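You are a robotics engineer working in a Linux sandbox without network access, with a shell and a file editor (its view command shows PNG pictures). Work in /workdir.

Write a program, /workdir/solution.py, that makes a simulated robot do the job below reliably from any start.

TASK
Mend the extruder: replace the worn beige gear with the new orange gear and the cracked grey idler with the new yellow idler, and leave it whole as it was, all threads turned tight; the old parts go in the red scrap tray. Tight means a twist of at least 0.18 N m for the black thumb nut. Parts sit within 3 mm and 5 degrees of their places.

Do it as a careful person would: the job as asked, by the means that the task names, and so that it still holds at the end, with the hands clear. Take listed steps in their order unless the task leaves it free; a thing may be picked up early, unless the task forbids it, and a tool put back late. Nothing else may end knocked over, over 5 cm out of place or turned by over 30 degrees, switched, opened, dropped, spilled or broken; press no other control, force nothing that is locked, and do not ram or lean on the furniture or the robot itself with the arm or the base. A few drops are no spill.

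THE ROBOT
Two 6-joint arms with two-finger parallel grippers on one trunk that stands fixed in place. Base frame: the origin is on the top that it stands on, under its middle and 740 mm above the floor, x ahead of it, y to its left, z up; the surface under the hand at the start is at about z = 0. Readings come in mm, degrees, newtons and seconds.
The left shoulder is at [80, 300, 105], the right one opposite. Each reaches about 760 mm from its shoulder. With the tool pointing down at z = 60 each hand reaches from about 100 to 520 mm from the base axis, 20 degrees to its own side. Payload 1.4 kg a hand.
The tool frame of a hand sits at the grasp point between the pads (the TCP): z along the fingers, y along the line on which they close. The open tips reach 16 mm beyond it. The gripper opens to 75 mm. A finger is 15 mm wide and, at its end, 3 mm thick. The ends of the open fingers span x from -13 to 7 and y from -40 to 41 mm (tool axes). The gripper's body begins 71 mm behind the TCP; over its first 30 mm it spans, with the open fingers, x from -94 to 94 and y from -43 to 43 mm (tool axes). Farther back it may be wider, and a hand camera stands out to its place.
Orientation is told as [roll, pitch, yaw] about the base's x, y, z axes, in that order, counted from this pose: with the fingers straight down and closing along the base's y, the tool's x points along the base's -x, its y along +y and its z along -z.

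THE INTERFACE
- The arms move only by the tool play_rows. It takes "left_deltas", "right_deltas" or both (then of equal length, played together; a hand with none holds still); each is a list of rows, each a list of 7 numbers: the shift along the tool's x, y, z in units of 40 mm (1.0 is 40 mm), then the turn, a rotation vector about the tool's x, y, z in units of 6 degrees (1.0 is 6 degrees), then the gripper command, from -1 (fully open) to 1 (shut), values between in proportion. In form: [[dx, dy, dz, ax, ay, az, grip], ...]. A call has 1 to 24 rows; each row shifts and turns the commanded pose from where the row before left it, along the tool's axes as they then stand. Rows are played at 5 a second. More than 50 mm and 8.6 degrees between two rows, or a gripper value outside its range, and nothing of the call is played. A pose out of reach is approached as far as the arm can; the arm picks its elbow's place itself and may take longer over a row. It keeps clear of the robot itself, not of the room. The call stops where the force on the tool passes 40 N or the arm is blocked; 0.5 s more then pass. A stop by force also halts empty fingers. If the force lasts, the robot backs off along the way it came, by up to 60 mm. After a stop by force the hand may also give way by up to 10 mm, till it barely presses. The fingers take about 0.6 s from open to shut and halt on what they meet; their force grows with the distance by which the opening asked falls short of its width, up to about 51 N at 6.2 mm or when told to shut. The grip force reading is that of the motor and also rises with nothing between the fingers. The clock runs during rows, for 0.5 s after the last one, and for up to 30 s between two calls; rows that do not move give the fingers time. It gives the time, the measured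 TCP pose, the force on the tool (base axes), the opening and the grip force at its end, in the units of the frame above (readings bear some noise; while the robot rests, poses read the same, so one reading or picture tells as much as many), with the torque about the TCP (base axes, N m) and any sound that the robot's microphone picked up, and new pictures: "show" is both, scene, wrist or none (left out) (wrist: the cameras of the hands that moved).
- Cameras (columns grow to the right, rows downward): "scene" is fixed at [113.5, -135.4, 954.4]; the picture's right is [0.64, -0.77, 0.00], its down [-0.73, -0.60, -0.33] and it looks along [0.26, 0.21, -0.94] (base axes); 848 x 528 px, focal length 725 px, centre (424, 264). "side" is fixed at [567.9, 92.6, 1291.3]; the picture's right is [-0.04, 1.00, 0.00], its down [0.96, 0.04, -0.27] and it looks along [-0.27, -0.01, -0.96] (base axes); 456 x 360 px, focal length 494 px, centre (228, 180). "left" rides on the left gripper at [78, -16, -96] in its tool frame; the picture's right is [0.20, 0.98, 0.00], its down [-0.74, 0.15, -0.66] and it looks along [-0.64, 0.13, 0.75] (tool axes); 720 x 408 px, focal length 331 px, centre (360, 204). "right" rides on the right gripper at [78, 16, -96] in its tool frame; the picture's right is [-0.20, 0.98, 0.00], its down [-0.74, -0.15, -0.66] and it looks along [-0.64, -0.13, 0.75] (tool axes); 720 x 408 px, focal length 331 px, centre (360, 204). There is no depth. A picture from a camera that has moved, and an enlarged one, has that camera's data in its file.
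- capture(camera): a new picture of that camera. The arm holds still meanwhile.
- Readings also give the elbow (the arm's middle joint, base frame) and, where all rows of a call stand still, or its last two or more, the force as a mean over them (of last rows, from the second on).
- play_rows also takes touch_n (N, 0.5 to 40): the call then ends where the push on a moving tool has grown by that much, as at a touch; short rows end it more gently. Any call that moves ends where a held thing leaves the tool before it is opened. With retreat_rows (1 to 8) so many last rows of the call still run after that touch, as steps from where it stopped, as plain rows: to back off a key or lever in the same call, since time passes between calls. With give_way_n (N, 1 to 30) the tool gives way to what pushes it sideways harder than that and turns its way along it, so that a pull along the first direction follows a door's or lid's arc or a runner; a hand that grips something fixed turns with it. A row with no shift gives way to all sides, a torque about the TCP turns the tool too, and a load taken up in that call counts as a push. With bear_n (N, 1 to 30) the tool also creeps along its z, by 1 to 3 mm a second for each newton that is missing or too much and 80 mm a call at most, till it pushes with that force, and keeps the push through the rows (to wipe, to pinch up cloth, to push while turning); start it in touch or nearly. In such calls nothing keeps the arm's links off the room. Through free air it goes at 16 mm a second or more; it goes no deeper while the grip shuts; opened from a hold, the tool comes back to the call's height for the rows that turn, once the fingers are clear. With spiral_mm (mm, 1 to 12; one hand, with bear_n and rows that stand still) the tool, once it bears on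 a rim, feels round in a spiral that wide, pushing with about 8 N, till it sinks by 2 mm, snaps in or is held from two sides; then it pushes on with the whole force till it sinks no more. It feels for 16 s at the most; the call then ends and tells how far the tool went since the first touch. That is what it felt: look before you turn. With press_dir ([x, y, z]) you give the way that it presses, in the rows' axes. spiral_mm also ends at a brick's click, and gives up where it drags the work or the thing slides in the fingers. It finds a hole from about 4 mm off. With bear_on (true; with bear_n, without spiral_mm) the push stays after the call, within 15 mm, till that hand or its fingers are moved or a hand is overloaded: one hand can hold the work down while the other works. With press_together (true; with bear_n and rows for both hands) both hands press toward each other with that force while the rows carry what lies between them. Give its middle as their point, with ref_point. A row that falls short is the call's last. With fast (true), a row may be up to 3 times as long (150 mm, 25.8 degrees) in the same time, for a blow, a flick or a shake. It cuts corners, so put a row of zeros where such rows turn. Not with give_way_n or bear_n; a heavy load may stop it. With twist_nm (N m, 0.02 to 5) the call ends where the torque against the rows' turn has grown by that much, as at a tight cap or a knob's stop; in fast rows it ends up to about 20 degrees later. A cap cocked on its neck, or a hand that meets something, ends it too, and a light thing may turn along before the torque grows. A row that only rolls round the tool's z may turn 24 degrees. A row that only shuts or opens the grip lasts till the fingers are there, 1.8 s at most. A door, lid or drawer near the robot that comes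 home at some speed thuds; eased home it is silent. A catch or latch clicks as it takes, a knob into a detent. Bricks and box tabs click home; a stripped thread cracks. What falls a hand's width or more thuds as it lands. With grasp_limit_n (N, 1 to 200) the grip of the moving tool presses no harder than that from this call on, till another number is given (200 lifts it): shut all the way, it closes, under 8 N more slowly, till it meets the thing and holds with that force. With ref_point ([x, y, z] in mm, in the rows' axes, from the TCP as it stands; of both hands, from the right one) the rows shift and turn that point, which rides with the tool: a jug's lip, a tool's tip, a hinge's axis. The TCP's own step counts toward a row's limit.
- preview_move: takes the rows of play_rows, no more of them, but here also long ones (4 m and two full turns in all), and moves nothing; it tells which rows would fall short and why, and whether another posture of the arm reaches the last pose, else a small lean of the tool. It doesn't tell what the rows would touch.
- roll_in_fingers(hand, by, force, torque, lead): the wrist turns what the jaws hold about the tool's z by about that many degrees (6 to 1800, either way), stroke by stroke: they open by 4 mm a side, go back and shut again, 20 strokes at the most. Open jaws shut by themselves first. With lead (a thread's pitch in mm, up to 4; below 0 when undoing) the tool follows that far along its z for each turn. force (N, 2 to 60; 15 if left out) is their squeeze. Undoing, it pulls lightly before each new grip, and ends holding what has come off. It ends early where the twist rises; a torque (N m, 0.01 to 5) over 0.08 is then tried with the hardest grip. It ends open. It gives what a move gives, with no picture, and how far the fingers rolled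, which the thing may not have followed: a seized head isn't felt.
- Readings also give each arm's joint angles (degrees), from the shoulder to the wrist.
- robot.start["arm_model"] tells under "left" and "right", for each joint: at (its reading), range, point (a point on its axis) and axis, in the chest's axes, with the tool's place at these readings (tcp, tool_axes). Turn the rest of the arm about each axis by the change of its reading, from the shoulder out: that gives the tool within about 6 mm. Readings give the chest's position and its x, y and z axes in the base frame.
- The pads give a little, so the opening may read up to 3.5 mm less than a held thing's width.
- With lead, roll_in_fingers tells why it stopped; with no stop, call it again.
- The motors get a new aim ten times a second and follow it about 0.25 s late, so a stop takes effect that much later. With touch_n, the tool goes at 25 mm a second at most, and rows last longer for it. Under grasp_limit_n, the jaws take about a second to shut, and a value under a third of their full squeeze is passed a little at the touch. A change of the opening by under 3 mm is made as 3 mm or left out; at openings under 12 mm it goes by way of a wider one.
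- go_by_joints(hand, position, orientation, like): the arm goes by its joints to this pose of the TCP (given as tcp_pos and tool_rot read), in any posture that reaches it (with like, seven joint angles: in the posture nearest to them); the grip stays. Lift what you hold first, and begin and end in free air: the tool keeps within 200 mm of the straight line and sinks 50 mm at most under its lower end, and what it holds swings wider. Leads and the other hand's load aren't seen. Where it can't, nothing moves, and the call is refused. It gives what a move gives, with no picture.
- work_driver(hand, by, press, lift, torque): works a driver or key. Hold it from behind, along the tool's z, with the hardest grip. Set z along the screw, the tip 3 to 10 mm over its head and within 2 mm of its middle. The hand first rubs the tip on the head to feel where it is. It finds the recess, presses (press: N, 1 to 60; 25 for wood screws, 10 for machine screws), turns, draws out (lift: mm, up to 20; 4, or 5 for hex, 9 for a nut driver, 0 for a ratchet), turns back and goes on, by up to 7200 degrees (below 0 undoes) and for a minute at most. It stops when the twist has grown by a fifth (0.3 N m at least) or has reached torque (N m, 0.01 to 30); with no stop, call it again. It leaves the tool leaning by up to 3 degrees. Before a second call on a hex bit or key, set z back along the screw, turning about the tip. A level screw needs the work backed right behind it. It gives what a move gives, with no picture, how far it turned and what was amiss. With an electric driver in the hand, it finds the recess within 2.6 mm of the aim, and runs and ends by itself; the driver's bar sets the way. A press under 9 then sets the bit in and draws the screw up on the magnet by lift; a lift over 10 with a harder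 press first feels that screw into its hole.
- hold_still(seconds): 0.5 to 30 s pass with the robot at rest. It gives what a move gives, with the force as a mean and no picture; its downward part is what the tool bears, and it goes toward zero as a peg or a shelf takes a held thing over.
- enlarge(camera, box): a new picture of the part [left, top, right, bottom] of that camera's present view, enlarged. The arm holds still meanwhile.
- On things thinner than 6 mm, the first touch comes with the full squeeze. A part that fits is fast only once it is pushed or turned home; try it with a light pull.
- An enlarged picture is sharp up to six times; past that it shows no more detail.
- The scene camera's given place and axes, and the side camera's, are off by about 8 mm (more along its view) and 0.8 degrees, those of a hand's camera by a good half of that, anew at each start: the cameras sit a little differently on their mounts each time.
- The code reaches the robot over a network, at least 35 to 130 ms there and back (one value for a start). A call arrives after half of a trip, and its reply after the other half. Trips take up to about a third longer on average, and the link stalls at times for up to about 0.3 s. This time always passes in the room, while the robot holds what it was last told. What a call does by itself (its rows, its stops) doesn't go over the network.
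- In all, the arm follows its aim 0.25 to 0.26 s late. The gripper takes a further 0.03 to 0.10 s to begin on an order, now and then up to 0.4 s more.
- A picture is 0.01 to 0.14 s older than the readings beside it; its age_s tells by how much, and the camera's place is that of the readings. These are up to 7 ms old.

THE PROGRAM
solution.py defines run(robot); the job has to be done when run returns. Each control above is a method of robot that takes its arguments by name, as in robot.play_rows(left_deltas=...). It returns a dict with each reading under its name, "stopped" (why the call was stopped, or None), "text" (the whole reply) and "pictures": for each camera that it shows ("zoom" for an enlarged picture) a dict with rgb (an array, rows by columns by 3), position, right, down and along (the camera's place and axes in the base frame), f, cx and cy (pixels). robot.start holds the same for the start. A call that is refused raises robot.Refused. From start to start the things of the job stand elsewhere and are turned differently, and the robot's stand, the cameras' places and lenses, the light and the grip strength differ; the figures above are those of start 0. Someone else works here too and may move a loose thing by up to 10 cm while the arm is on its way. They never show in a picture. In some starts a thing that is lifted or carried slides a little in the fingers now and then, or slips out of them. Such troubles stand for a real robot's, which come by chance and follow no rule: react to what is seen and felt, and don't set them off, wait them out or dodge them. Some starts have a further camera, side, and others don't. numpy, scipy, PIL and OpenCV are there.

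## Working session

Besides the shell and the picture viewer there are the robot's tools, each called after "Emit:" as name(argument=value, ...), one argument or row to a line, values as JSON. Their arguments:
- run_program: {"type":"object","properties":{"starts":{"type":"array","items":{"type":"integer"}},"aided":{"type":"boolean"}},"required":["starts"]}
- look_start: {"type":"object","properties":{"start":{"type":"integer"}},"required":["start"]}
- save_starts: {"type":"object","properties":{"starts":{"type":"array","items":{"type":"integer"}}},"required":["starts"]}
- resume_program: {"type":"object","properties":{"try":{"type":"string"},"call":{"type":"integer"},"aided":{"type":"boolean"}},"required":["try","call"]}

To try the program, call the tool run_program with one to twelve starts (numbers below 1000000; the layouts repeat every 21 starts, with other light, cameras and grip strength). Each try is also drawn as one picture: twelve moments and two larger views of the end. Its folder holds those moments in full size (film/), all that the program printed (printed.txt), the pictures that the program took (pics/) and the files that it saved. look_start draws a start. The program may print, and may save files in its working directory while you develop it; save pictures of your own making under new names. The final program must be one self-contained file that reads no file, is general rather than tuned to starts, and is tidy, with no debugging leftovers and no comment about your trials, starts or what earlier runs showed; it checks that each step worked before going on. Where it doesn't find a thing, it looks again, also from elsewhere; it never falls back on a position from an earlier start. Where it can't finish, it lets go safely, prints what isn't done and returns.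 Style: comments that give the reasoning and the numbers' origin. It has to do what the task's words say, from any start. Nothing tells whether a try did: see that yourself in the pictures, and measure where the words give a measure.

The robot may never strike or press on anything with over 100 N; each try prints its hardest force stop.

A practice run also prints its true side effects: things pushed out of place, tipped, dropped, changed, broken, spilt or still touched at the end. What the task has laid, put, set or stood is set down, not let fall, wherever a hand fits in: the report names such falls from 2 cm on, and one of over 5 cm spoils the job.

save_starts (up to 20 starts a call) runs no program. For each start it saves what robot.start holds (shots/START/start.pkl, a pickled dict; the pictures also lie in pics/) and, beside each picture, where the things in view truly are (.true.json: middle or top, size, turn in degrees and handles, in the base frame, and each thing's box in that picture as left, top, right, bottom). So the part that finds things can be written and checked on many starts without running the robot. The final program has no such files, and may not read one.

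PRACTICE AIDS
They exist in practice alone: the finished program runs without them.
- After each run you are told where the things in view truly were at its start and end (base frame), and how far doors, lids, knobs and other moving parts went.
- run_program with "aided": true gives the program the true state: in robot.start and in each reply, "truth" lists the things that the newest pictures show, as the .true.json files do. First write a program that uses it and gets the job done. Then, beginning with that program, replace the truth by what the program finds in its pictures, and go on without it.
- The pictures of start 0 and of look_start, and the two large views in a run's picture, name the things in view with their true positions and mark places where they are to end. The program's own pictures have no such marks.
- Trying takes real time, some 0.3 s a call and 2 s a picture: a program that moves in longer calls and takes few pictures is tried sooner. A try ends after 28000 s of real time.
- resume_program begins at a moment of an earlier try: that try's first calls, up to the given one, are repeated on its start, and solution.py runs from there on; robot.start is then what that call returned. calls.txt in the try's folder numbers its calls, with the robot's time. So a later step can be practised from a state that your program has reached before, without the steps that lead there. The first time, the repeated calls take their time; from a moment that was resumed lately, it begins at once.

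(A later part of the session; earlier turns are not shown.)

```bash
cd /workdir && sed -n 940,1400p solution.py
```

```text
        view = View(self.robot.capture(camera='left')['pictures']['left'], self.mat)
        self.mat = view.mat
        look = Look(view, self.arm.q, self.arm.opening)
        if close_on is not None:
            uv = view.project(apply(inv(self.camera(look)), close_on))
            size = view.size * np.clip((1.25 * np.ptp(uv, axis=0) / view.size).max(), 0.33, 0.6)
            corner = np.clip((uv.min(0) + uv.max(0) - size) / 2, 0, view.size - size)
            box = [int(v) for v in (*corner, *(corner + size))]
            look.views.append(View(self.robot.enlarge(camera='left', box=box)['pictures']['zoom'], self.mat))
        return look

    def camera(self, look):
        return self.arm.tool_at(look.q) @ self.mount

    def assembly(self, but=None):
        return Shape((FRAME, (0, 0, 0)), *[(part.solids, part.seat[:3, 3]) for part in self.stack if part is not but])

    def others(self, look, but):
        """What may stand before or behind the thing `but`, in the camera's axes."""
        scene = [(look.hand, inv(self.mount))]
        if self.held and self.held is not but:
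            scene.append((self.held.shape, inv(self.mount) @ self.in_hand))
        if but is not None and self.extruder is not None:
            scene.append((self.assembly(but), inv(self.camera(look)) @ self.extruder))
        return scene

    def fit(self, look, part, guess, spread):
        """Fits a part, or with None the extruder. Poses are in the room's axes."""
        shape, camera = part.shape if part else self.assembly(), self.camera(look)
        others = self.others(look, part)
        sights = [(view, shape, others) for view in look.views]
        if part and part.toothed and len(sights) > 1:
            sights[1] = (look.views[1], part.toothed, others)
            fits = [Fit(sights, inv(camera) @ guess @ spin(phase * TOOTH / 4), [*spread[:5], TOOTH / 6])
                    for phase in (0, -1, 1, 2)]
            fit = max(fits, key=lambda f: f.quality)
        else:
            fit = Fit(sights, inv(camera) @ guess, spread, None if part else self.PIVOT)
        fit.match, fit.area = colour_match(look.views[0], shape, fit.pose, part.colour if part else TEAL, others)
        fit.pose = camera @ fit.pose
        return fit

    def fit_loose(self, look, part, guess, spread):
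        """What has fallen may be upside down. Only its holes, its hub or its neck show that."""
        fit = self.fit(look, part, guess, spread)
        if not part.tumbled:
            return fit
        over = self.fit(look, part, fit.pose @ part.turned_over, spread)
        fit = max(fit, self.fit(look, part, over.pose @ part.turned_over, spread), key=lambda f: f.quality)
        if part.pin_holes:
            return over if self.holes_belie(look, part, fit.pose) else fit
        # The share of edges found would favour the side that has fewer, so it is those found less those missed.
        return over if (over.quality - 0.5) * over.samples > (fit.quality - 0.47) * fit.samples else fit

    def holes_belie(self, look, part, T):
        """Do the pins' holes show that the part is the other way up? Only its underside is countersunk to a radius of
        4.5 mm. That rim has a contrast of 0.1 or more from near by, and the plain top one of 0.02 at most."""
        view, seen = look.views[-1], inv(self.camera(look)) @ T
        faces_top = seen[:3, 2] @ apply(seen, part.shape.middle) < 0
        contrasts = []
        for middle in part.pin_holes:
            at = (seen if faces_top else seen @ part.turned_over) @ pose(middle)
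            p = at[:3, 3]
            hidden = first_hit(self.others(look, part), p[None] / p[2], 4.0)[0][0] < p[2]
            if view.holds(view.project(p), 6 * view.f / p[2]) and unit(p) @ at[:3, 2] < -0.5 and not hidden:
                contrasts.append(ring_contrast(view, at, 4.5))
        return bool(contrasts) and (np.mean(contrasts) > 0.045) == faces_top

    # --- calibration

    def calibrate_camera(self):
        """The camera sits up to 9 mm off its told place; the open fingers show where it is."""
        look = self.look()
        fit = Fit([(look.views[0], look.hand, [])], inv(self.mount), [5, 4, 5, 0.25, 0.25, 0.25], self.mount[:3, 3])
        if fit.quality > 0.6:
            self.mount = inv(fit.pose)
        return fit.quality > 0.6

    def learn(self, look, fit):
        """The extruder is screwed down level, so each sight of it tells of the joints' errors (Kalman filter)."""
        seen = inv(self.camera(look)) @ fit.pose
        if self.extruder is None:
            self.extruder = levelled(fit.pose)
            self.extruder[2, 3] = 0
            # Standard deviations of the joints' errors (2 to 6 degrees in all), the sags and the extruder's pose.
            self.doubt = np.diag(np.array([1, 2, 2, 2, 2, 2, 0.7, 0.7, 40, 40, 2, 0.2, 0.2, 15]) ** 2)

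        def expected(x):
            camera = self.arm.tool_at(look.q, self.arm.error + x[:8]) @ self.mount
            return nudge_between(seen, inv(camera) @ nudged(self.extruder, x[8:]), self.PIVOT)

        x = np.zeros(14)
        for _ in range(2):
            miss = expected(x)
            J = np.array([expected(x + 0.01 * e) - miss for e in np.eye(14)]).T * 100
            # Besides the picture's noise there is about 0.25 degrees of play in each joint.
            noise = np.linalg.inv(fit.information + 1e-3 * np.eye(6)) + 0.25 ** 2 * J[:, :6] @ J[:, :6].T
            noise += np.diag([0.7, 0.7, 0.7, 0.3, 0.3, 0.3]) ** 2
            gain = self.doubt @ J.T @ np.linalg.inv(J @ self.doubt @ J.T + noise)
            x = gain @ (J @ x - miss)
        self.arm.error += x[:8]
        self.extruder = nudged(self.extruder, x[8:])
        self.doubt = (np.eye(14) - gain @ J) @ self.doubt
        return self.camera(look) @ seen

    def see_extruder(self, look, spread=(3, 3, 3, 0.8, 0.8, 0.8)):
        """The extruder's pose as it shows from here, which is what counts for a move from here."""
        for widen in (1, 3):
            fit = self.fit(look, None, self.extruder, widen * np.array(spread))
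            if fit.quality > 0.4 and fit.samples > 45:
                return self.learn(look, fit)
        return None

    def see_seated(self, look, part, extruder):
        """A part's pose on the stud or the pins, which leave it free to stay high; None if it isn't there."""
        spread = [0.5, 0.5, 2, 1, 1, 0.01 if part.is_round else 1]
        fits = [self.fit(look, part, extruder @ raised(part.seat, height), spread) for height in (0, 4, 8)]
        fit = max(fits, key=lambda f: f.quality)
        return fit.pose if fit.quality > 0.45 and (fit.match > 0.5 or part.colour in (GREY, BEIGE)) else None

    def is_bare(self, look, points):
        """Is all that shows of the table under these points, and 4 mm round them, bare mat?"""
        view, p = look.views[0], np.concatenate([points * [1, 1, 0] + 4 * way for way in (X, Y, -X, -Y)])
        p = apply(inv(self.camera(look)), p)
        p = p[view.holds(view.project(p))]
        p = p[np.isinf(first_hit(self.others(look, None), p / p[:, 2:], 4.0)[0])]
        return (view.colour_at(view.project(p)) != MAT).sum() <= 0.02 * len(p)

    # --- finding things

    def guesses(self, look, part, patches, blob):
        """Poses in which a part (None: the extruder) would make that blob, the likeliest first."""
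        view, camera, shape = look.views[0], self.camera(look), part.shape if part else self.assembly()
        corners, tumbled = np.array([blob.min(0), blob.max(0)]), part and part.tumbled

        def at_height(uv, height):
            ray = camera[:3, :3] @ view.rays(uv)
            return camera[:3, 3] + ray * (height - camera[2, 3]) / min(ray[2], -0.05)

        # What has fallen may lie any way up, and on the extruder's deck or on its parts as well.
        tilts = [0 * X]
        if tumbled and part.is_round:
            tilts = [tilt * X for tilt in sorted({30, 60, 90, *part.rests})]
        elif tumbled:
            tilts += [tilt * axis for tilt in (30, 60, 90) for axis in (X, -X, Y, -Y)]
        floors = [4] + [floor for floor in (55, 80) if tumbled
                        and np.linalg.norm((at_height(blob.mean(0), floor) - self.extruder[:3, 3])[:2]) < 90]
        ranked = []
        for floor, tilt, yaw in product(floors, tilts, range(0, 360, 15)):
            if yaw and part and part.is_round and not tilt.any():
                continue
            T = spin(yaw) @ pose(R=rotvec(tilt)) @ pose(-shape.middle)
            height = floor - apply(T, shape.points)[:, 2].min()
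            shift = patches.overlap(shape, inv(camera) @ pose(at_height(blob.mean(0), height)) @ T, corners)[1]
            T = pose(at_height(blob.mean(0) + shift, height)) @ T
            ranked.append((patches.overlap(shape, inv(camera) @ T, corners)[0], T))
        return [(T, corners) for share, T in sorted(ranked, key=lambda r: -r[0])[:16 if tumbled else 4] if share > 0.3]

    def likelihood(self, look, part, T, near):
        """A weight for a match. What has fallen could pass for many a corner of something else, so it counts most
        where it shows whole, lies as it can on a flat top, and covers what was bare mat rather than a leaflet."""
        view, seen = look.views[0], inv(self.camera(look)) @ T
        if part is None:   # the leaflet has drawings of the extruder, but only the thing itself has mat round its foot
            around = apply(seen, box(MAT, (-62, 62), (-90, 70), (0, 1)).edges[:, 0])
            return min(0.4 + 2 * (view.colour_at(view.project(around)) == MAT).mean(), 1.0)
        weight = 1.0 if near else 0.8 ** sum(np.linalg.norm((T[:3, 3] - spot)[:2]) < 25 for spot in part.not_at)
        if part.tumbled:
            points = apply(T, part.shape.points)
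            weight *= view.holds(view.project(apply(seen, part.shape.points))).mean() ** 2
            leans = min(abs(tilt_of(T) - rest) for rest in part.rests) > 20 or 58 < np.ptp(points[:, 2]) < 95
            weight *= (0.75 if leans else 1) * (0.85 + 0.15 * (self.from_map(self.room, points) > 0).mean())
            weight *= 1 - 0.5 * (self.from_map(self.leaflets, points) < 0).mean()
        return weight

    def detect(self, look, part, near=False):
        """The best match for a part (None: the extruder) in the picture, or only near where it was: (score, fit)."""
        view, camera = look.views[0], self.camera(look)
        shape, colour = (part.shape, part.colour) if part else (self.assembly(), TEAL)
        loose = [(p.shape, inv(camera) @ p.pose) for p in self.parts if p is not part and p.pose is not None]
        patches = Patches(view, colour, self.others(look, part) + loose)
        size = np.prod(np.ptp(shape.points, axis=0)[:2])
        if part is self.cover and part.tumbled:   # on edge less of it shows, and that in its own shade
            size *= 0.6
            patches.unclear += view.colours == BLACK
        guesses = [(part.pose, np.zeros((0, 2)))] if near else []
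        for blob in patches.blobs():
            ray = camera[:3, :3] @ view.rays(blob.mean(0))
            depth = (shape.middle[2] - camera[2, 3]) / min(ray[2], -0.05)
            middle = camera[:3, 3] + depth * ray
            # A blob has to be of about the part's size, if half hidden or merged with its like, and within reach.
            if (0.15 < len(blob) * (depth / view.f) ** 2 / size < 3
                    and np.linalg.norm(middle - self.arm.chain.base) < 620
                    and (not near or np.linalg.norm((middle - part.pose[:3, 3])[:2]) < 200)
                    and (not part or self.from_map(self.off_mat, middle) < 120)):   # the floor may have any colour
                guesses += self.guesses(look, part, patches, blob)
        found = []
        for T, corners in guesses:
            fit = self.fit(look, part, T, [7, 7, 10, 12, 12, 8] if part else [7, 7, 10, 3, 3, 8])
            seen = inv(camera) @ fit.pose
            in_view = min(1, fit.area * (apply(seen, shape.middle)[2] / view.f) ** 2 / (0.3 * size))
            score = fit.quality * patches.overlap(shape, seen, corners)[0] * in_view
            found.append((score * self.likelihood(look, part, fit.pose, near), fit))
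        return max(found, key=lambda f: f[0], default=(0, None))

    # --- the map

    def laid_flat(self, look):
        """The colour that the picture shows for each cell of the map, or -1."""
        view, p = look.views[0], apply(inv(self.camera(look)), self.cells)
        shows = view.holds(view.project(p)) & (p[..., 2] > 50)
        shows[shows] = np.isinf(first_hit(self.others(look, None), p[shows] / p[shows][:, 2:], 3.0)[0])
        return np.where(shows, view.colour_at(view.project(p)).astype(int), -1)

    def draw_map(self, looks):
        """From a survey: how far each spot is from anything but bare mat, from the leaflets, and outside the mat."""
        def distance(mask):
            return cv2.distanceTransform(mask.astype(np.uint8), cv2.DIST_L2, 5) * self.CELL

        def larger_than(mask, area):
            labels = cv2.connectedComponents(mask.astype(np.uint8))[1]
            return (labels > 0) & (np.bincount(labels.ravel())[labels] * self.CELL ** 2 > area)

        colours = np.array([self.laid_flat(look) for look in looks])
        votes = np.select([colours == MAT, colours >= 0], [1.5, -1]).sum(0)
        self.votes = np.where(votes == 0, self.votes, votes)
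        bare = cv2.medianBlur((self.votes > 0).astype(np.uint8), 3)
        for colour in colours:
            # Paper is a pale patch that, with its drawings filled in, is larger than any pale thing that lies flat.
            pale = closed(larger_than(closed(np.isin(colour, (WHITE, BEIGE)), 3), 5000), 25)
            pale &= ~np.isin(colour, (MAT, WOOD, RED)) & (bare == 0)
            self.paper |= larger_than(opened(closed(pale, 3), 7), 35000)
        self.room = distance(bare)
        self.off_mat = distance(cv2.fillConvexPoly(0 * bare, cv2.convexHull(cv2.findNonZero(bare)), 1) == 0)
        self.leaflets = distance(~self.paper) - distance(self.paper)

    def from_map(self, table, points):
        cells = np.clip(np.round((points[..., :2] - self.CORNER) / self.CELL).astype(int), 0, np.array(self.CELLS) - 1)
        return table[cells[..., 0], cells[..., 1]]


# ------------------------------------------------------------------------------------------------
# Handling: finding, taking, laying down and fitting one part
# ------------------------------------------------------------------------------------------------

# Joints 2 to 6 for looking round, with the camera 320 mm up; the others show what the first hides.
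SURVEYS = [(-20, 100, 85, 105, -60), (-10, 90, 85, 105, -75), (-30, 110, 85, 105, -60)]
HOVER = 25.0   # over a grasp, the fingertips are then at least 12 mm above the part
SLACK = 16.0   # the fingers open this much wider than the part


class Handler:
    def __init__(self, robot):
        self.robot, self.arm = robot, Arm(robot)
        self.bench = Bench(robot, self.arm)
        self.surveys = 0
        self.failed = []   # poses of the tool that led to trouble, so that the next try is made another way

    # --- choosing poses

    def clearance(self, T, opening, but):
        """The least gap between the hand at T and what stands on the bench, other than the part `but`."""
        bench = self.bench
        shape = whole_hand(opening)
        hand = apply(T, shape.points[::5])
        # The leaflets lean back by 27 degrees; 20 are counted on.
        gaps = [bench.from_map(bench.leaflets, hand - np.outer(hand[:, 2], 0.36 * X)) - 5,
                np.linalg.norm(hand[:, :2], axis=1) - np.interp(hand[:, 2], (50, 120), (60, 35)),   # the robot's mast
                np.linalg.norm((hand - self.arm.chain.base)[:, :2], axis=1) - 50]                   # the arm's foot
        things = [(bench.assembly(but), bench.extruder), (TRAY_WALLS, bench.tray.pose)]
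        things += [(part.shape, part.pose) for part in bench.parts if part is not but]
        for thing, at in things:
            if at is not None and np.linalg.norm((at - T)[:2, 3]) < 260:
                gaps += [thing.distance(apply(inv(at), hand)), shape.distance(apply(inv(T) @ at, thing.points[::2]))]
        return min(gap.min() for gap in gaps)

    def strain(self, T, opening, but=None):
        """A cost for being near the joints' limits or near other things; inf where it can't be done."""
        arm = self.arm
        margin = min(arm.chain.margin(arm.joints_for(raised(T, h))) for h in (0, np.clip(125 - T[2, 3], 0, HOVER)))
        if margin < 2:
            return np.inf
        gap = self.clearance(T, opening, but)
        return np.inf if gap < -3 else max(0, 8 - margin) + max(0, 12 - gap) * 0.7

    def cheapest(self, options, but=None, low=True, further=lambda T: 0):
        """Of options (cost, tool pose, opening, ...), the one of least cost, further cost and strain, or None.
        Only a low hand can meet the robot's body."""
        best, least = None, np.inf
        for option in sorted(options, key=lambda o: o[0]):
            if option[0] >= least:
                break
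            total = option[0] + self.strain(option[1], option[2], but)
            total += 5 * sum(np.abs(nudge_between(T, option[1])).max() < 20 for T in self.failed)
            if total < least:
                total += further(option[1])
            if total < least and low:
                total += self.arm.nearness_to_body(option[1])
            if total < least:
                best, least = option, total
        return best

    def seat_for(self, part, in_hand, width):
        """The pose in the extruder in which the arm can seat a part held like this, or None."""
        # The tool may lean by 20 degrees, and it must push near the holes.
        if tilt_of(in_hand) < 160 or np.linalg.norm(apply(inv(in_hand), 16 * Z)[:2]) > 42:
            return None
        # A round part may be turned, a gear by whole teeth.
        seats = [part.seat @ spin(k * TOOTH) for k in ((0, 8, -8, 17) if part.is_round else (0,))]
        choice = self.cheapest([(4 * k, self.bench.extruder @ seat @ inv(in_hand), round(width + SLACK), seat)
                                for k, seat in enumerate(seats)], part, low=False)
        return choice and choice[3]

    def over_stud(self, tips, wrist):
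        """The tool on the stud's axis, with the fingertips at that height and the last joint near that angle."""
        extruder = self.bench.extruder
        return extruder @ grasp(0, tips, self.arm.chain.bearing(extruder[:3, 3]) + wrist - yaw_of(extruder))

    # --- finding things

    def look_from(self, T):
        arm = self.arm
        arm.travel(T)
        if not arm.holding and arm.opening < OPEN - 3:
            arm.set_opening(OPEN)
        arm.settle(T)

    def survey(self):
        arm, posture = self.arm, SURVEYS[self.surveys % len(SURVEYS)]
        self.surveys += 1
        arm.swing(np.array([arm.aim[0], *posture]))
        if not arm.holding:
            arm.set_opening(3)   # shut, the fingers hide least
        looks = []
        for bearing in np.linspace(-75, 75, 6) * (1 if arm.aim[0] < 0 else -1):
            arm.play([np.array([bearing, *posture])], rest=2)
            looks.append(self.bench.look())
        return looks

    def best_sight(self, looks, part):
        score, look, fit = max(((s, look, fit) for look in looks for s, fit in [self.bench.detect(look, part)]),
                               key=lambda found: found[0])
        return (look, fit) if score > 0.4 else (None, None)

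    def take_stock(self):
        """Finds the extruder, the tray and the spares, and calibrates the camera and the arm."""
        arm = self.arm
        bench = self.bench = Bench(self.robot, arm)
        arm.error[:] = 0
        arm.play([np.array([0, 0, 85, 84, 90, 0])])   # back from the leaflet, which may stand close
        arm.set_opening(OPEN)
        for bearing in (0, -30, 30):
            arm.play([np.array([bearing, *SURVEYS[0]])], rest=2)
            if bench.calibrate_camera():
                break
        looks = []
        for _ in SURVEYS:
            looks += self.survey()
            look, fit = self.best_sight(looks, None)
            if fit:
                break
        else:
            raise Trouble('the extruder was not found')
        bench.learn(look, fit)
        for other in looks:
            if other is not look:
                bench.see_extruder(other, (8, 8, 8, 2, 2, 2))
        bench.draw_map(looks)
        # Near sights with the wrist turned different ways tell the joints' errors apart.
        sights = 0
        for wrist in (80, 0, -80):
            T = self.over_stud(115, wrist)
            if self.strain(T, OPEN) < np.inf:
                self.look_from(T)
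                sights += bench.see_extruder(bench.look(), (8, 8, 8, 2, 2, 2)) is not None
        if not sights:
            raise Trouble('what looked like the extruder does not from near by')
        bench.draw_map(looks)
        for part in (bench.tray, bench.new_gear, bench.new_idler):
            fit = self.best_sight(looks, part)[1]
            part.pose = fit and fit.pose

    def look_down_on(self, spot, turn):
        """A look from over a spot of the table, or from beside it, with all that is held well above everything.
        The wrist turns by about that much for it."""
        arm, options = self.arm, []
        inward = unit(self.bench.extruder[:3, 3] - spot)
        for yaw, aside in product(range(0, 360, 30), (0, 50, 90)):
            with suppress(Trouble):
                q = arm.reach(pose((spot + aside * inward) * [1, 1, 0]) @ grasp(0, 130 if arm.holding else 118, yaw))
                q[3] = min(q[3], arm.chain.high[3] - 4)
                options.append((abs(abs(q[5] - arm.aim[5]) - turn) / 90 + aside / 6, arm.tool_at(q), OPEN))
        choice = self.cheapest(options)
        if choice is None:
            return None
        self.look_from(choice[1])
        return self.bench.look()

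    def find_near(self, part):
        """Looks where a loose thing is thought to be, if need be again and from the other side."""
        bench = self.bench
        for turn in (0, 180):
            look = self.look_down_on(apply(part.pose, part.shape.middle), turn)
            score, fit = bench.detect(look, part, near=True) if look else (0, None)
            if score > 0.4:
                if part.tumbled:
                    if part.pin_holes and fit.pose[:3, 2] @ part.pose[:3, 2] < 0:
                        fit.pose = fit.pose @ part.turned_over   # as it was, unless its holes show otherwise
                    look = bench.look(apply(fit.pose, part.shape.points))
                    fit = bench.fit_loose(look, part, fit.pose, [3, 3, 4, 5, 5, 3])
                part.pose = lying_flat(fit.pose, 7)
                return True
        part.not_at.append(part.pose[:3, 3])
        part.pose = None
        return False

    def find(self, part):
        """A loose thing may have been moved since it was seen; if it isn't near, the bench is searched."""
        for searches_left in range(len(SURVEYS), -1, -1):
            if part.pose is not None and self.find_near(part):
                return
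            if searches_left:
                fit = self.best_sight(self.survey(), part)[1]
                part.pose = fit and fit.pose
        raise Trouble(f'the {part.name} was not found')

    def inspect(self, part):
        """A close look at a part's seat: the extruder's pose, and the part's (None if it isn't there)."""
        bench = self.bench
        look = bench.look(apply(bench.extruder @ part.seat, part.shape.points))
        extruder = bench.see_extruder(look)
        if extruder is None:
            raise Trouble('the extruder does not look as it should')
        found = bench.see_seated(look, part, extruder)
        return extruder, found

    # --- taking a part

    def hover_over_seated(self, part):
        """Over a part on the extruder. Gives the tool's pose for the grasp, the grasp and its width."""
        arm, bench = self.arm, self.bench
        seat = bench.extruder @ part.seat
        options = [(3 * cost, seat @ G, width + SLACK, G, width) for G, width, cost in part.grasps]
        choice = self.cheapest(options, part, low=False)
        if choice is None:
            raise Trouble(f'the {part.name} is out of reach')
        _, T, _, G, width = choice
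        arm.travel(raised(T, HOVER))
        arm.set_opening(width + SLACK)
        arm.settle_within(raised(T, HOVER), 2.5)
        extruder, found = self.inspect(part)
        if found is None:
            bench.stack.remove(part)
            raise Trouble(f'the {part.name} is not on its seat')
        if part is bench.old_gear:   # turned like this one, the new gear will mesh with the pinion
            bench.new_gear.seat = part.seat @ spin(yaw_of(inv(extruder @ part.seat) @ found))
        return raised(extruder @ part.seat @ G, max(part.height(extruder, found), 0)), G, width

    def grasps_of(self, part, lying):
        """Options for grasping a loose part that lies so, with the tool tipped about the fingers' closing line."""
        floor = apply(lying, part.shape.points)[:, 2].min()
        for (upright, width, cost), lean in product(part.grasps, np.arange(-180, 180, 7.5)):
```

```bash
cd /workdir && sed -n 1400,1904p solution.py
```

```text
        for (upright, width, cost), lean in product(part.grasps, np.arange(-180, 180, 7.5)):
            G, hand = nudged(upright, lean * np.eye(6)[4], 12 * Z), whole_hand(width + SLACK).points
            poses = [lying @ spin(yaw) for yaw in (range(0, 360, 15) if part.is_round else (0,))]
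            poses = [at for at in poses if tilt_of(at @ G) > 130]
            if not poses:
                continue
            # The fingers stop up to 4 mm short, so as to keep over the part's own flange and over the table.
            G = G @ pose(min(part.shape.distance(apply(G, hand)).min() - 1.2, 0) * Z)
            if part.shape.distance(apply(G, hand)).min() < 0.5:
                continue
            # A grasp that doesn't do for the seat costs a detour: the part is laid down and taken anew.
            if part in self.bench.whole:
                cost += abs(lean) / 3
                if self.seat_for(part, inv(G), width) is None:
                    cost += 5 + 2 * len(part.laid)
                    cost += min((rest for rest, *_ in self.ways_to_lie(part, inv(G), width)), default=180) / 2
            for at in poses:
                short = max(floor + 1.2 - apply(at @ G, hand)[:, 2].min(), 0)
                T = at @ G @ pose(short / (at @ G)[2, 2] * Z)
                away = abs(yaw_of(T @ inv(self.arm.tool)))
                if short < 4:
                    yield (cost + (180 - tilt_of(T)) / 6 + short / 2 + part.is_round * away / 90,
                           T, width + SLACK, inv(at) @ T, width)

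    def hover_over_loose(self, part):
        """Over a loose part, once a close look has shown it where the hand expects it."""
        arm, bench = self.arm, self.bench
        self.find(part)
        back, failed, planned_for = pose((0, 0, -HOVER)), self.failed, None
        for slack in (3, 3, 3, 4, 5, 6):
            if planned_for is None or np.abs(nudge_between(planned_for, part.pose)).max() > 10:
                self.failed = failed
                choice = self.cheapest(self.grasps_of(part, part.pose), part)
                if choice is None:
                    raise Trouble(f'there is no room to grasp the {part.name}')
                _, T, _, G, width = choice
                self.failed = failed + [T]             # it counts as failed until the part is in hand
                part.pose = planned_for = T @ inv(G)   # a round part's yaw is taken to suit the grasp
                arm.travel(T @ back)
                arm.set_opening(width + SLACK)
            arm.settle_within(part.pose @ G @ back, 1.5, 3)
            look = bench.look(apply(part.pose, part.shape.points))
            fit = bench.fit_loose(look, part, part.pose, [4, 4, 4, 4, 4, 0.01 if part.is_round else 4])
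            if min(fit.quality, fit.match) < 0.45 or fit.quality + fit.match < 1.1:   # glare may take half its colour
                part.not_at.append(part.pose[:3, 3])
                break
            part.pose, before = lying_flat(fit.pose, 5), part.pose
            if np.abs(nudge_between(before @ G, part.pose @ G)).max() < slack:
                return part.pose @ G, G, width
        raise Trouble(f'the {part.name} is not where it was')

    def take(self, part):
        arm = self.arm
        seated = part in self.bench.stack
        T, G, width = self.hover_over_seated(part) if seated else self.hover_over_loose(part)
        arm.settle(T @ pose((0, 0, -HOVER)), onward=HOVER * T[:3, 2])
        short = -nudge_between(T, arm.tool)[2]
        if short > 9:
            arm.play([arm.q])
            raise Trouble(f'the fingers do not get down to the {part.name}')
        if short > 1.5:
            arm.shift(min(short, 5) * T[:3, 2])
        arm.set_opening(0)
        # The pads give by up to 3.5 mm; a fallen part may be caught a little askew.
        if not width - 5 < arm.opening < width + (7 if part.tumbled else 3):
            raise Trouble(f'the fingers did not close on the {part.name}')
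        self.failed.clear()
        self.lift(part, G)

    def lift(self, part, G):
        arm, bench = self.arm, self.bench
        arm.holding, bench.held, bench.in_hand, bench.fallen = True, part, inv(G), []
        arm.overhang = np.linalg.norm(part.shape.points - G[:3, 3], axis=1).max()
        if part in bench.stack:
            bench.stack.remove(part)
            part.pose = bench.extruder @ part.seat
            arm.shift((part.entry + 8) * Z, 3)
        else:
            arm.shift(25 * Z)
        arm.rise()
        part.pose = None
        self.check_hold(self.look_at_held())

    def look_at_held(self):
        return self.bench.look(apply(self.arm.tool @ self.bench.in_hand, self.bench.held.shape.points))

    def check_hold(self, look):
        """How the part sits in the fingers. They centre and square it, but it can slide and swivel between them."""
        bench, part = self.bench, self.bench.held
        across = np.abs(bench.in_hand[1, :3])
        tool, best = self.arm.tool_at(look.q), None
        for slide, widen in ((0, 1), (6, 1), (12, 1), (0, 2.5), (8, 2.5)):
            spread = np.r_[widen * (4 - 3.2 * across), widen * (1.2 + 5 * across)]
            spread[5] *= 0.001 if part.is_round else 1
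            fit = bench.fit_loose(look, part, raised(tool @ bench.in_hand, -slide), spread)
            best = fit if best is None or fit.quality > best.quality else best
            if best.quality > 0.58:
                break
        if best.quality > 0.4:
            bench.in_hand = inv(tool) @ best.pose
        return best.quality > 0.4

    # --- laying a part down

    def let_go(self):
        arm = self.arm
        arm.holding, self.bench.held = False, None
        arm.set_opening(arm.opening + SLACK)
        arm.shift(-HOVER * arm.tool[:3, 2])

    def set_down(self, T):
        """Lowers the held part till it stands, with the tool near T, and lets go."""
        arm, bench, part = self.arm, self.bench, self.bench.held
        self.failed.append(T)   # until the part is down
        arm.travel(raised(T, 8))
        arm.settle(raised(T, 8), onward=-10 * Z)
        for _ in range(4):
            # Friction alone keeps the tool up to 5 mm over its aim; more shows that the part stands.
            behind = (arm.tool - arm.tool_at(arm.aim - arm.lag))[2, 3]
            if behind > 5.5:
                break
            arm.shift(-4 * Z, 2)
        arm.shift(max(behind - 2, 0) * Z)
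        part.pose = lying_flat(arm.tool @ bench.in_hand, 40)
        # An idler's or the cover's two faces are so alike that, once it has fallen, each look checks them anew.
        part.tumbled = tilt_of(T @ bench.in_hand) > 7 or part.tumbled and not part.is_round
        self.failed.clear()
        self.let_go()

    @staticmethod
    def ways_to_lie(part, in_hand, width):
        """Poses on the table's origin in which a part held like this can be let go with the hand clear of the table:
        (the tilt at which it comes to rest, the cost of its toppling and the tool's leaning, pose, hand)."""
        for tilt, (rest, (least, most)) in product(np.arange(-175, 181, 5), part.rests.items()):
            lying = pose(R=rotvec(tilt * in_hand[1, :3])) @ pose(-part.shape.middle)
            lean = 180 - tilt_of(lying @ inv(in_hand))
            # On edge, the idler and the cover stand on their long straight side.
            steady = part.is_round or not 45 < abs(tilt) < 135 or lying[2, 1] < -0.5
            if least <= abs(tilt) <= most and steady and lean < 75:
                lying = raised(lying, -apply(lying, part.shape.points)[:, 2].min())
                hand = apply(lying @ inv(in_hand), whole_hand(round(width + SLACK)).points)
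                if hand[:, 2].min() > -3:
                    yield rest, abs(abs(tilt) - rest) / 4 + lean / 8, lying, hand

    def free_spot(self):
        """The tool's pose for laying the held part on bare mat, as near upright and as it will be seated as may be."""
        arm, bench, part = self.arm, self.bench, self.bench.held
        room = bench.room
        for other in bench.parts:
            if other.pose is not None:
                away = (bench.cells - apply(other.pose, other.shape.middle))[..., :2]
                room = np.minimum(room, np.linalg.norm(away, axis=-1) - other.radius)
        spots = bench.cells[::3, ::3][room[::3, ::3] > 10]
        # Nearer the mast, or farther out, the hand couldn't come at the part from all sides.
        spots = spots[(np.linalg.norm(spots, axis=1) > 135) & (np.linalg.norm(spots - arm.chain.base, axis=1) < 430)]
        # Best are spots near the extruder, in front of the robot and at the arm's middle reach.
        out = np.linalg.norm(spots - arm.chain.base, axis=1)
        costs = np.linalg.norm(spots - bench.extruder[:3, 3], axis=1) / 100 + 3 * (spots[:, 0] < 40)
        costs += np.interp(out, (150, 230, 280, 460), (6, 0.5, 0, 3))
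        # The wrist must also reach the grasp that does for the seat, as that is how it will be taken up.
        later = min(part.grasps, key=lambda g: self.seat_for(part, inv(g[0]), g[1]) is None)[0]
        options, best_grasps = [], {}

        def hemmed_in(T):
            """A cost if, lying there, it leaves no room for any of the best grasps. A round part has many."""
            at = lying_flat(T @ bench.in_hand, 80)
            side = round(tilt_of(at) / 90)
            if side not in best_grasps:
                grasps = [] if part.is_round else sorted(self.grasps_of(part, at), key=lambda g: g[0])
                best_grasps[side] = [g for g in grasps[:3] if g[0] < grasps[0][0] + 20]
            strains = (self.strain(at @ G, opening, part) for _, _, opening, G, _ in best_grasps[side])
            return 0 if part.is_round or any(strain < 8 for strain in strains) else 12

        ways = [(rest / 2 + cost, *way) for rest, cost, *way in self.ways_to_lie(part, bench.in_hand, arm.opening)]
        for (cost, lying, hand), yaw in product(sorted(ways, key=lambda way: way[0])[:5], range(-180, 180, 20)):
            # The part needs room, also to topple, and so does what there is of the hand under 25 mm.
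            points, turn = apply(lying, part.shape.points[::5]), spin(yaw_of(bench.extruder) + yaw)
            outline = np.r_[points, points - np.outer(points[:, 2], lying[:3, 2]), hand[hand[:, 2] < 25][::3]]
            spare = bench.from_map(room, spots[:, None] + apply(turn, outline)).min(axis=1)
            T = turn @ lying @ inv(bench.in_hand)
            wrist = 0 if part.is_round else np.abs(arm.chain.wrist(turn @ lying @ later, spots))
            totals = costs + cost + abs(yaw) / 180 + np.maximum(30 - spare, 0) / 6 + np.clip(wrist - 95, 0, 40) / 3
            for at in part.laid:   # another place or turn may give the hand the room that it lacked
                totals += 4 * (abs(yaw_of(turn @ lying @ inv(at))) < 50)
                totals += 4 * (np.linalg.norm(spots - at[:3, 3], axis=1) < 80)
            options += [(total, pose(spot) @ T, round(arm.opening + SLACK))
                        for spot, total in zip(spots[spare > 6], totals[spare > 6])]
        choice = self.cheapest(options, part, further=hemmed_in)
        if choice is None:
            raise Trouble(f'there is no room to lay the {part.name} down')
        return choice[1]

    def lay_aside(self):
        arm, bench = self.arm, self.bench
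        for _ in range(3):
            T = self.free_spot()
            bench.held.laid.append(T @ bench.in_hand)
            arm.travel(raised(T, max(arm.travel_height - T[2, 3], 125)))
            look = bench.look()
            if bench.is_bare(look, apply(T @ bench.in_hand, bench.held.shape.points)):
                break
            bench.draw_map([look])   # something was put there meanwhile
        self.set_down(T)

    def scrap(self):
        """Into the tray: the idler at its far end, the gear at its near end."""
        arm, bench, part = self.arm, self.bench, self.bench.held
        self.find(bench.tray)
        tray = levelled(bench.tray.pose)
        tray[2, 3] = 0
        bench.tray.pose = tray = tray @ spin(180 * (tray[:3, 0] @ (tray[:3, 3] - arm.chain.base) < 0))
        things = [(TRAY_WALLS, tray)] + [(p.shape, p.pose) for p in bench.parts if p.pose is not None]
        ways = sorted(self.ways_to_lie(part, bench.in_hand, arm.opening), key=lambda way: way[1])[:3]
        options = []
        for (_, cost, lying, _), x, y, yaw in product(ways, range(-48, 49, 8), (-8, 0, 8), range(-180, 180, 30)):
            at = tray @ pose((x, y, TRAY_FLOOR)) @ spin(yaw) @ lying
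            gap = min(shape.distance(apply(inv(its) @ at, part.shape.points[::4])).min() for shape, its in things)
            cost += abs(x - (-44 if part.is_round else 26)) / 5 + abs(yaw) / 120 + max(10 - gap, 0) / 2
            options.append((cost, at @ inv(bench.in_hand), round(arm.opening + SLACK)))
        choice = self.cheapest(options, part)
        if choice is None:
            raise Trouble(f'the {part.name} can not be brought into the tray')
        self.set_down(choice[1])
        fit = bench.fit(bench.look(apply(part.pose, part.shape.points)), part, part.pose, [3, 3, 3, 2, 2, 3])
        if fit.quality > 0.3:
            part.pose = fit.pose
        self.find(bench.tray)   # it may have been moved meanwhile

    # --- fitting a part

    def line_up(self, seat, height):
        """Hovers over the seat till the camera shows the held part in line, to within the 0.8 mm that the chamfers
        of pins and holes take up. Gives the tool's pose when seated."""
        arm, bench = self.arm, self.bench
        T = bench.extruder @ seat @ inv(bench.in_hand)
        arm.travel(raised(T, height))
        for slack in (1.5, 0.6, 0.6, 0.6, 0.9):
            arm.settle_within(raised(T, height), slack)
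            look = self.look_at_held()
            extruder = bench.see_extruder(look, (2, 2, 2, 0.6, 0.6, 0.6)) if self.check_hold(look) else None
            if extruder is None:
                raise Trouble(f'the {bench.held.name} can not be lined up with its seat')
            T = extruder @ seat @ inv(bench.in_hand)
            if arm.is_at(raised(T, height), 0.8):
                break
        return T

    def push_down(self, T, height, end):
        """Lowers the tool from that height over T till it is held up by about 8 N; the soft joints push with
        about 1 N for each millimetre that the tool stays behind. Gives the height left, and how far it is behind."""
        arm = self.arm
        while True:
            step = np.clip(height - end + 9, 4, 8)
            arm.shift(-step * Z, 2)
            height -= step
            left = arm.tool[2, 3] - T[2, 3]
            if left - height > 9 or height < end - 12:
                return left, left - height

    def put_on(self, seat):
        """Brings the held part down over the stud or the pins."""
        arm, part, end = self.arm, self.bench.held, self.bench.held.stands
        # A gear that stands on the pinion's teeth is tried a third of a tooth either way.
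        for turn in (0, 0, 1, -1, 0, 1, -1):
            T = self.line_up(seat @ spin(turn * TOOTH / 3 if part.toothed else 0), part.entry + 6)
            left, pressed = self.push_down(T, part.entry + 6, end)
            if left < end + 2.5:
                arm.shift((pressed - 3) * Z)
                return
            arm.shift((pressed + part.entry + 8 - left) * Z, 3)
        raise Trouble(f'the {part.name} does not go on')

    def install(self, seat):
        bench, part = self.bench, self.bench.held
        self.put_on(seat)
        self.let_go()
        bench.stack.append(part)
        extruder, found = self.inspect(part)
        if found is None or part.sits_wrong(extruder, found):
            part.astray = True
            raise Trouble(f'the {part.name} does not sit as it should')


# ------------------------------------------------------------------------------------------------
# The job
# ------------------------------------------------------------------------------------------------

class Job(Handler):
    STROKE = 220.0     # the wrist can turn through 236 degrees
    NUT_TIPS = 93.0    # the fingertips then hold 8 mm of the nut's rim and pass 5 mm over the cover
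    OFF_NUT = 44.0     # an opening that clears the nut by 9 mm a side and stays inside the idler's pins
    TIGHT = 0.5        # N m as read. The wrist's friction is about 0.1 of it, which leaves twice the 0.18 asked for

    def __init__(self, robot):
        super().__init__(robot)
        self.stocked = self.tight = False

    # --- the nut

    def tips(self):
        return apply(inv(self.bench.extruder) @ self.arm.tool, 16 * Z)[2]

    def has_nut(self):
        """It is 25.4 mm across, less what the pads give."""
        return 21 < self.arm.opening < 28

    def nut_height(self, wrist):
        """Goes over the stud and sees how high the nut stands over its seat."""
        arm, bench = self.arm, self.bench
        T = self.over_stud(self.NUT_TIPS + HOVER, wrist)
        if np.abs(nudge_between(T, arm.tool)).max() > 20:
            arm.travel(T)
        arm.set_opening(self.OFF_NUT)
        arm.settle_within(T, 2.5)
        extruder, found = self.inspect(bench.nut)
        if found is None:
            bench.stack.remove(bench.nut)
            raise Trouble('the thumb nut is not on the stud')
        return bench.nut.height(extruder, found)

    def grip_nut(self, height, wrist):
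        """Takes the nut from 12 mm higher up, where the hand can turn freely."""
        arm = self.arm
        arm.renew_aim()
        tips = self.NUT_TIPS + 0.7 * max(height, 0)
        arm.settle(self.over_stud(tips + 12, wrist), onward=-12 * Z)
        if self.tips() < self.NUT_TIPS - 2:
            arm.shift(6 * Z, 2)
        arm.set_opening(0)
        if not self.has_nut():
            raise Trouble('the fingers did not close on the thumb nut')

    def pull_off_nut(self):
        """Pulls till the nut follows or 10 N are read; the joints' friction takes up to 5 N and 12 mm of the pull."""
        arm, before = self.arm, self.tips()
        for step in (18, 4, 4, 4):
            arm.shift(step * Z)
            if self.tips() - before > 5:
                self.lift(self.bench.nut, grasp(0, 3, -90))
                return True
            if arm.reply['left_force'][2] < -10:
                break
        arm.set_opening(self.OFF_NUT)
        return False

    def unscrew(self):
        """Stroke by stroke, each with a pull to feel whether the nut has come off."""
        arm, half = self.arm, self.STROKE / 2
        self.tight = False
        height = self.nut_height(-half)
        if height > THREAD - 1.5:   # a nut that sits in the thread's very beginning lifts off, but doesn't turn back
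            self.grip_nut(height, -half)
            if self.pull_off_nut():
                return
        while height < THREAD + 3:
            self.grip_nut(height, -half)
            arm.roll(self.STROKE)
            if self.pull_off_nut():
                return
            height += PITCH * self.STROKE / 360
            arm.roll(-self.STROKE, 22)
        raise Trouble('the thumb nut does not come off')

    def screw_down(self):
        """Stroke by stroke till the twist rises, then on in steps of 3 degrees, each worth 0.05 N m."""
        arm, half = self.arm, self.STROKE / 2
        height = self.nut_height(half)
        for _ in range(int((max(height, 0) + 2) / PITCH * 360 / self.STROKE) + 1):
            self.grip_nut(height, half)
            if height > 3:
                arm.shift(-5 * Z)   # a light push, so that the thread takes
            start = arm.aim[5]
            if arm.roll(-self.STROKE, 10, twist_nm=0.2):
                # The pads rock over the nut's ridges, so the twist may dip for some steps.
                for _ in range(min(15, int((arm.aim[5] - arm.chain.low[5] - 4) / 3))):
                    arm.roll(-3, 1.5)
                    if arm.reply['left_ft_torque'][2] > self.TIGHT:
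                        return self.check_tight()
            turned = start - arm.aim[5]
            height -= PITCH * turned / 360
            arm.set_opening(self.OFF_NUT)
            arm.play([arm.reach(self.over_stud(self.NUT_TIPS + 12, half - turned))])
            arm.roll(turned, 22)
        raise Trouble('the thumb nut does not get tight')

    def check_tight(self):
        """The twist counts if the fingers had the nut alone and it is down on the cover."""
        arm = self.arm
        on_nut = self.has_nut() and self.tips() > self.NUT_TIPS - 4
        arm.roll(3)   # takes the wind-up out of the wrist
        arm.set_opening(self.OFF_NUT)
        arm.shift(HOVER * Z)
        height = self.nut_height(np.clip(arm.aim[5], -100, 100))
        if not -2.5 < height < 2:
            self.bench.nut.astray = True
            raise Trouble('the thumb nut has jammed on the thread or is upside down')
        self.tight = on_nut

    # --- what comes next

    def in_tray(self, part):
        """Its middle is at least 7 mm inside the walls, and no higher than when it lies on the other part."""
        tray = self.bench.tray.pose
        if tray is None or part.pose is None:
            return False
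        return (np.abs(apply(inv(tray) @ part.pose, part.shape.middle)) < [70, 36, 35]).all()

    def left_to_do(self):
        bench = self.bench
        jobs = [f'the {part.name} is not in the scrap tray' for part in bench.old if not self.in_tray(part)]
        jobs += [f'the {part.name} is not fitted' for k, part in enumerate(bench.whole)
                 if bench.stack[:k + 1] != bench.whole[:k + 1] or part.astray]
        return jobs + ['the thumb nut is not tight'] * (not self.tight)

    def step(self):
        """Does the one thing that comes next as matters stand."""
        bench = self.bench
        stack, held = bench.stack, bench.held
        in_order = stack == bench.whole[:len(stack)] and not any(part.astray for part in stack)
        wanted = bench.whole[len(stack)] if in_order and len(stack) < len(bench.whole) else None
        if not self.stocked:
            self.take_stock()
            self.stocked = True
        elif held in bench.old:
            self.scrap()
        elif held and held is wanted and (seat := self.seat_for(held, bench.in_hand, self.arm.opening)) is not None:
            self.install(seat)
        elif held:
            self.lay_aside()
        elif bench.fallen:
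            self.trace_fallen(bench.fallen.pop())
        elif not in_order:
            top = stack[-1]
            self.unscrew() if top is bench.nut else self.take(top)
            top.astray = False
        elif wanted:
            self.take(wanted)
        elif not self.tight:
            self.screw_down()
        else:
            self.take(next(part for part in bench.old if not self.in_tray(part)))

    def trace_fallen(self, part):
        """A part that has slipped out may have dropped onto its seat. Anywhere else it is taken up at once."""
        bench = self.bench
        if part.pose is not None and np.linalg.norm((part.pose - bench.extruder @ part.seat)[:2, 3]) < 15:
            self.look_from(self.over_stud(115, -60))
            extruder, found = self.inspect(part)
            if found is not None:
                bench.stack.append(part)
                bench.fallen.clear()
                part.pose, part.astray = None, part.sits_wrong(extruder, found)
                return
        self.take(part)

    def recover(self):
        """After trouble: the hand goes up, open unless it holds a part."""
        arm, bench = self.arm, self.bench
        if bench.held and not arm.holding:
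            part, bench.held = bench.held, None
            part.pose, part.tumbled = levelled(arm.tool @ bench.in_hand), True
            part.pose[2, 3] = 0
            bench.fallen = [part] * 3
        if not arm.holding and arm.grip > 0.9:
            arm.set_opening(arm.opening + SLACK)
        arm.rise()

    def attempt(self, *actions):
        """Tells whether the actions went through. A picture that can't be worked out is trouble like any other."""
        try:
            for action in actions:
                action()
            return True
        except (Trouble, self.robot.Refused, ArithmeticError, ValueError) as trouble:
            print('Trouble:', trouble)
            return False

    def mend(self):
        """Steps on till all is done, or till twelve troubles have come with no new state of things between them."""
        states, troubles, well = set(), 0, True
        for _ in range(120):   # the job as such takes 20 steps
            state = (*self.bench.stack, *self.left_to_do())
            if state not in states:
                states.add(state)
                troubles = 0
            if not self.left_to_do() or troubles >= 12:
                return
            well = self.attempt(self.step) if well else self.attempt(self.recover, self.step)
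            troubles += not well

    def retire(self):
        """Leaves the hand empty and clear of everything."""
        if self.bench.held:
            self.lay_aside()
        self.arm.swing(np.array([self.arm.aim[0], *SURVEYS[0]]))


def run(robot):
    job = Job(robot)
    job.mend()
    for _ in range(3):
        if job.attempt(job.recover, job.retire):
            break
    left = job.left_to_do()
    print('Not done: ' + '; '.join(left) if left else 'Done.')
```

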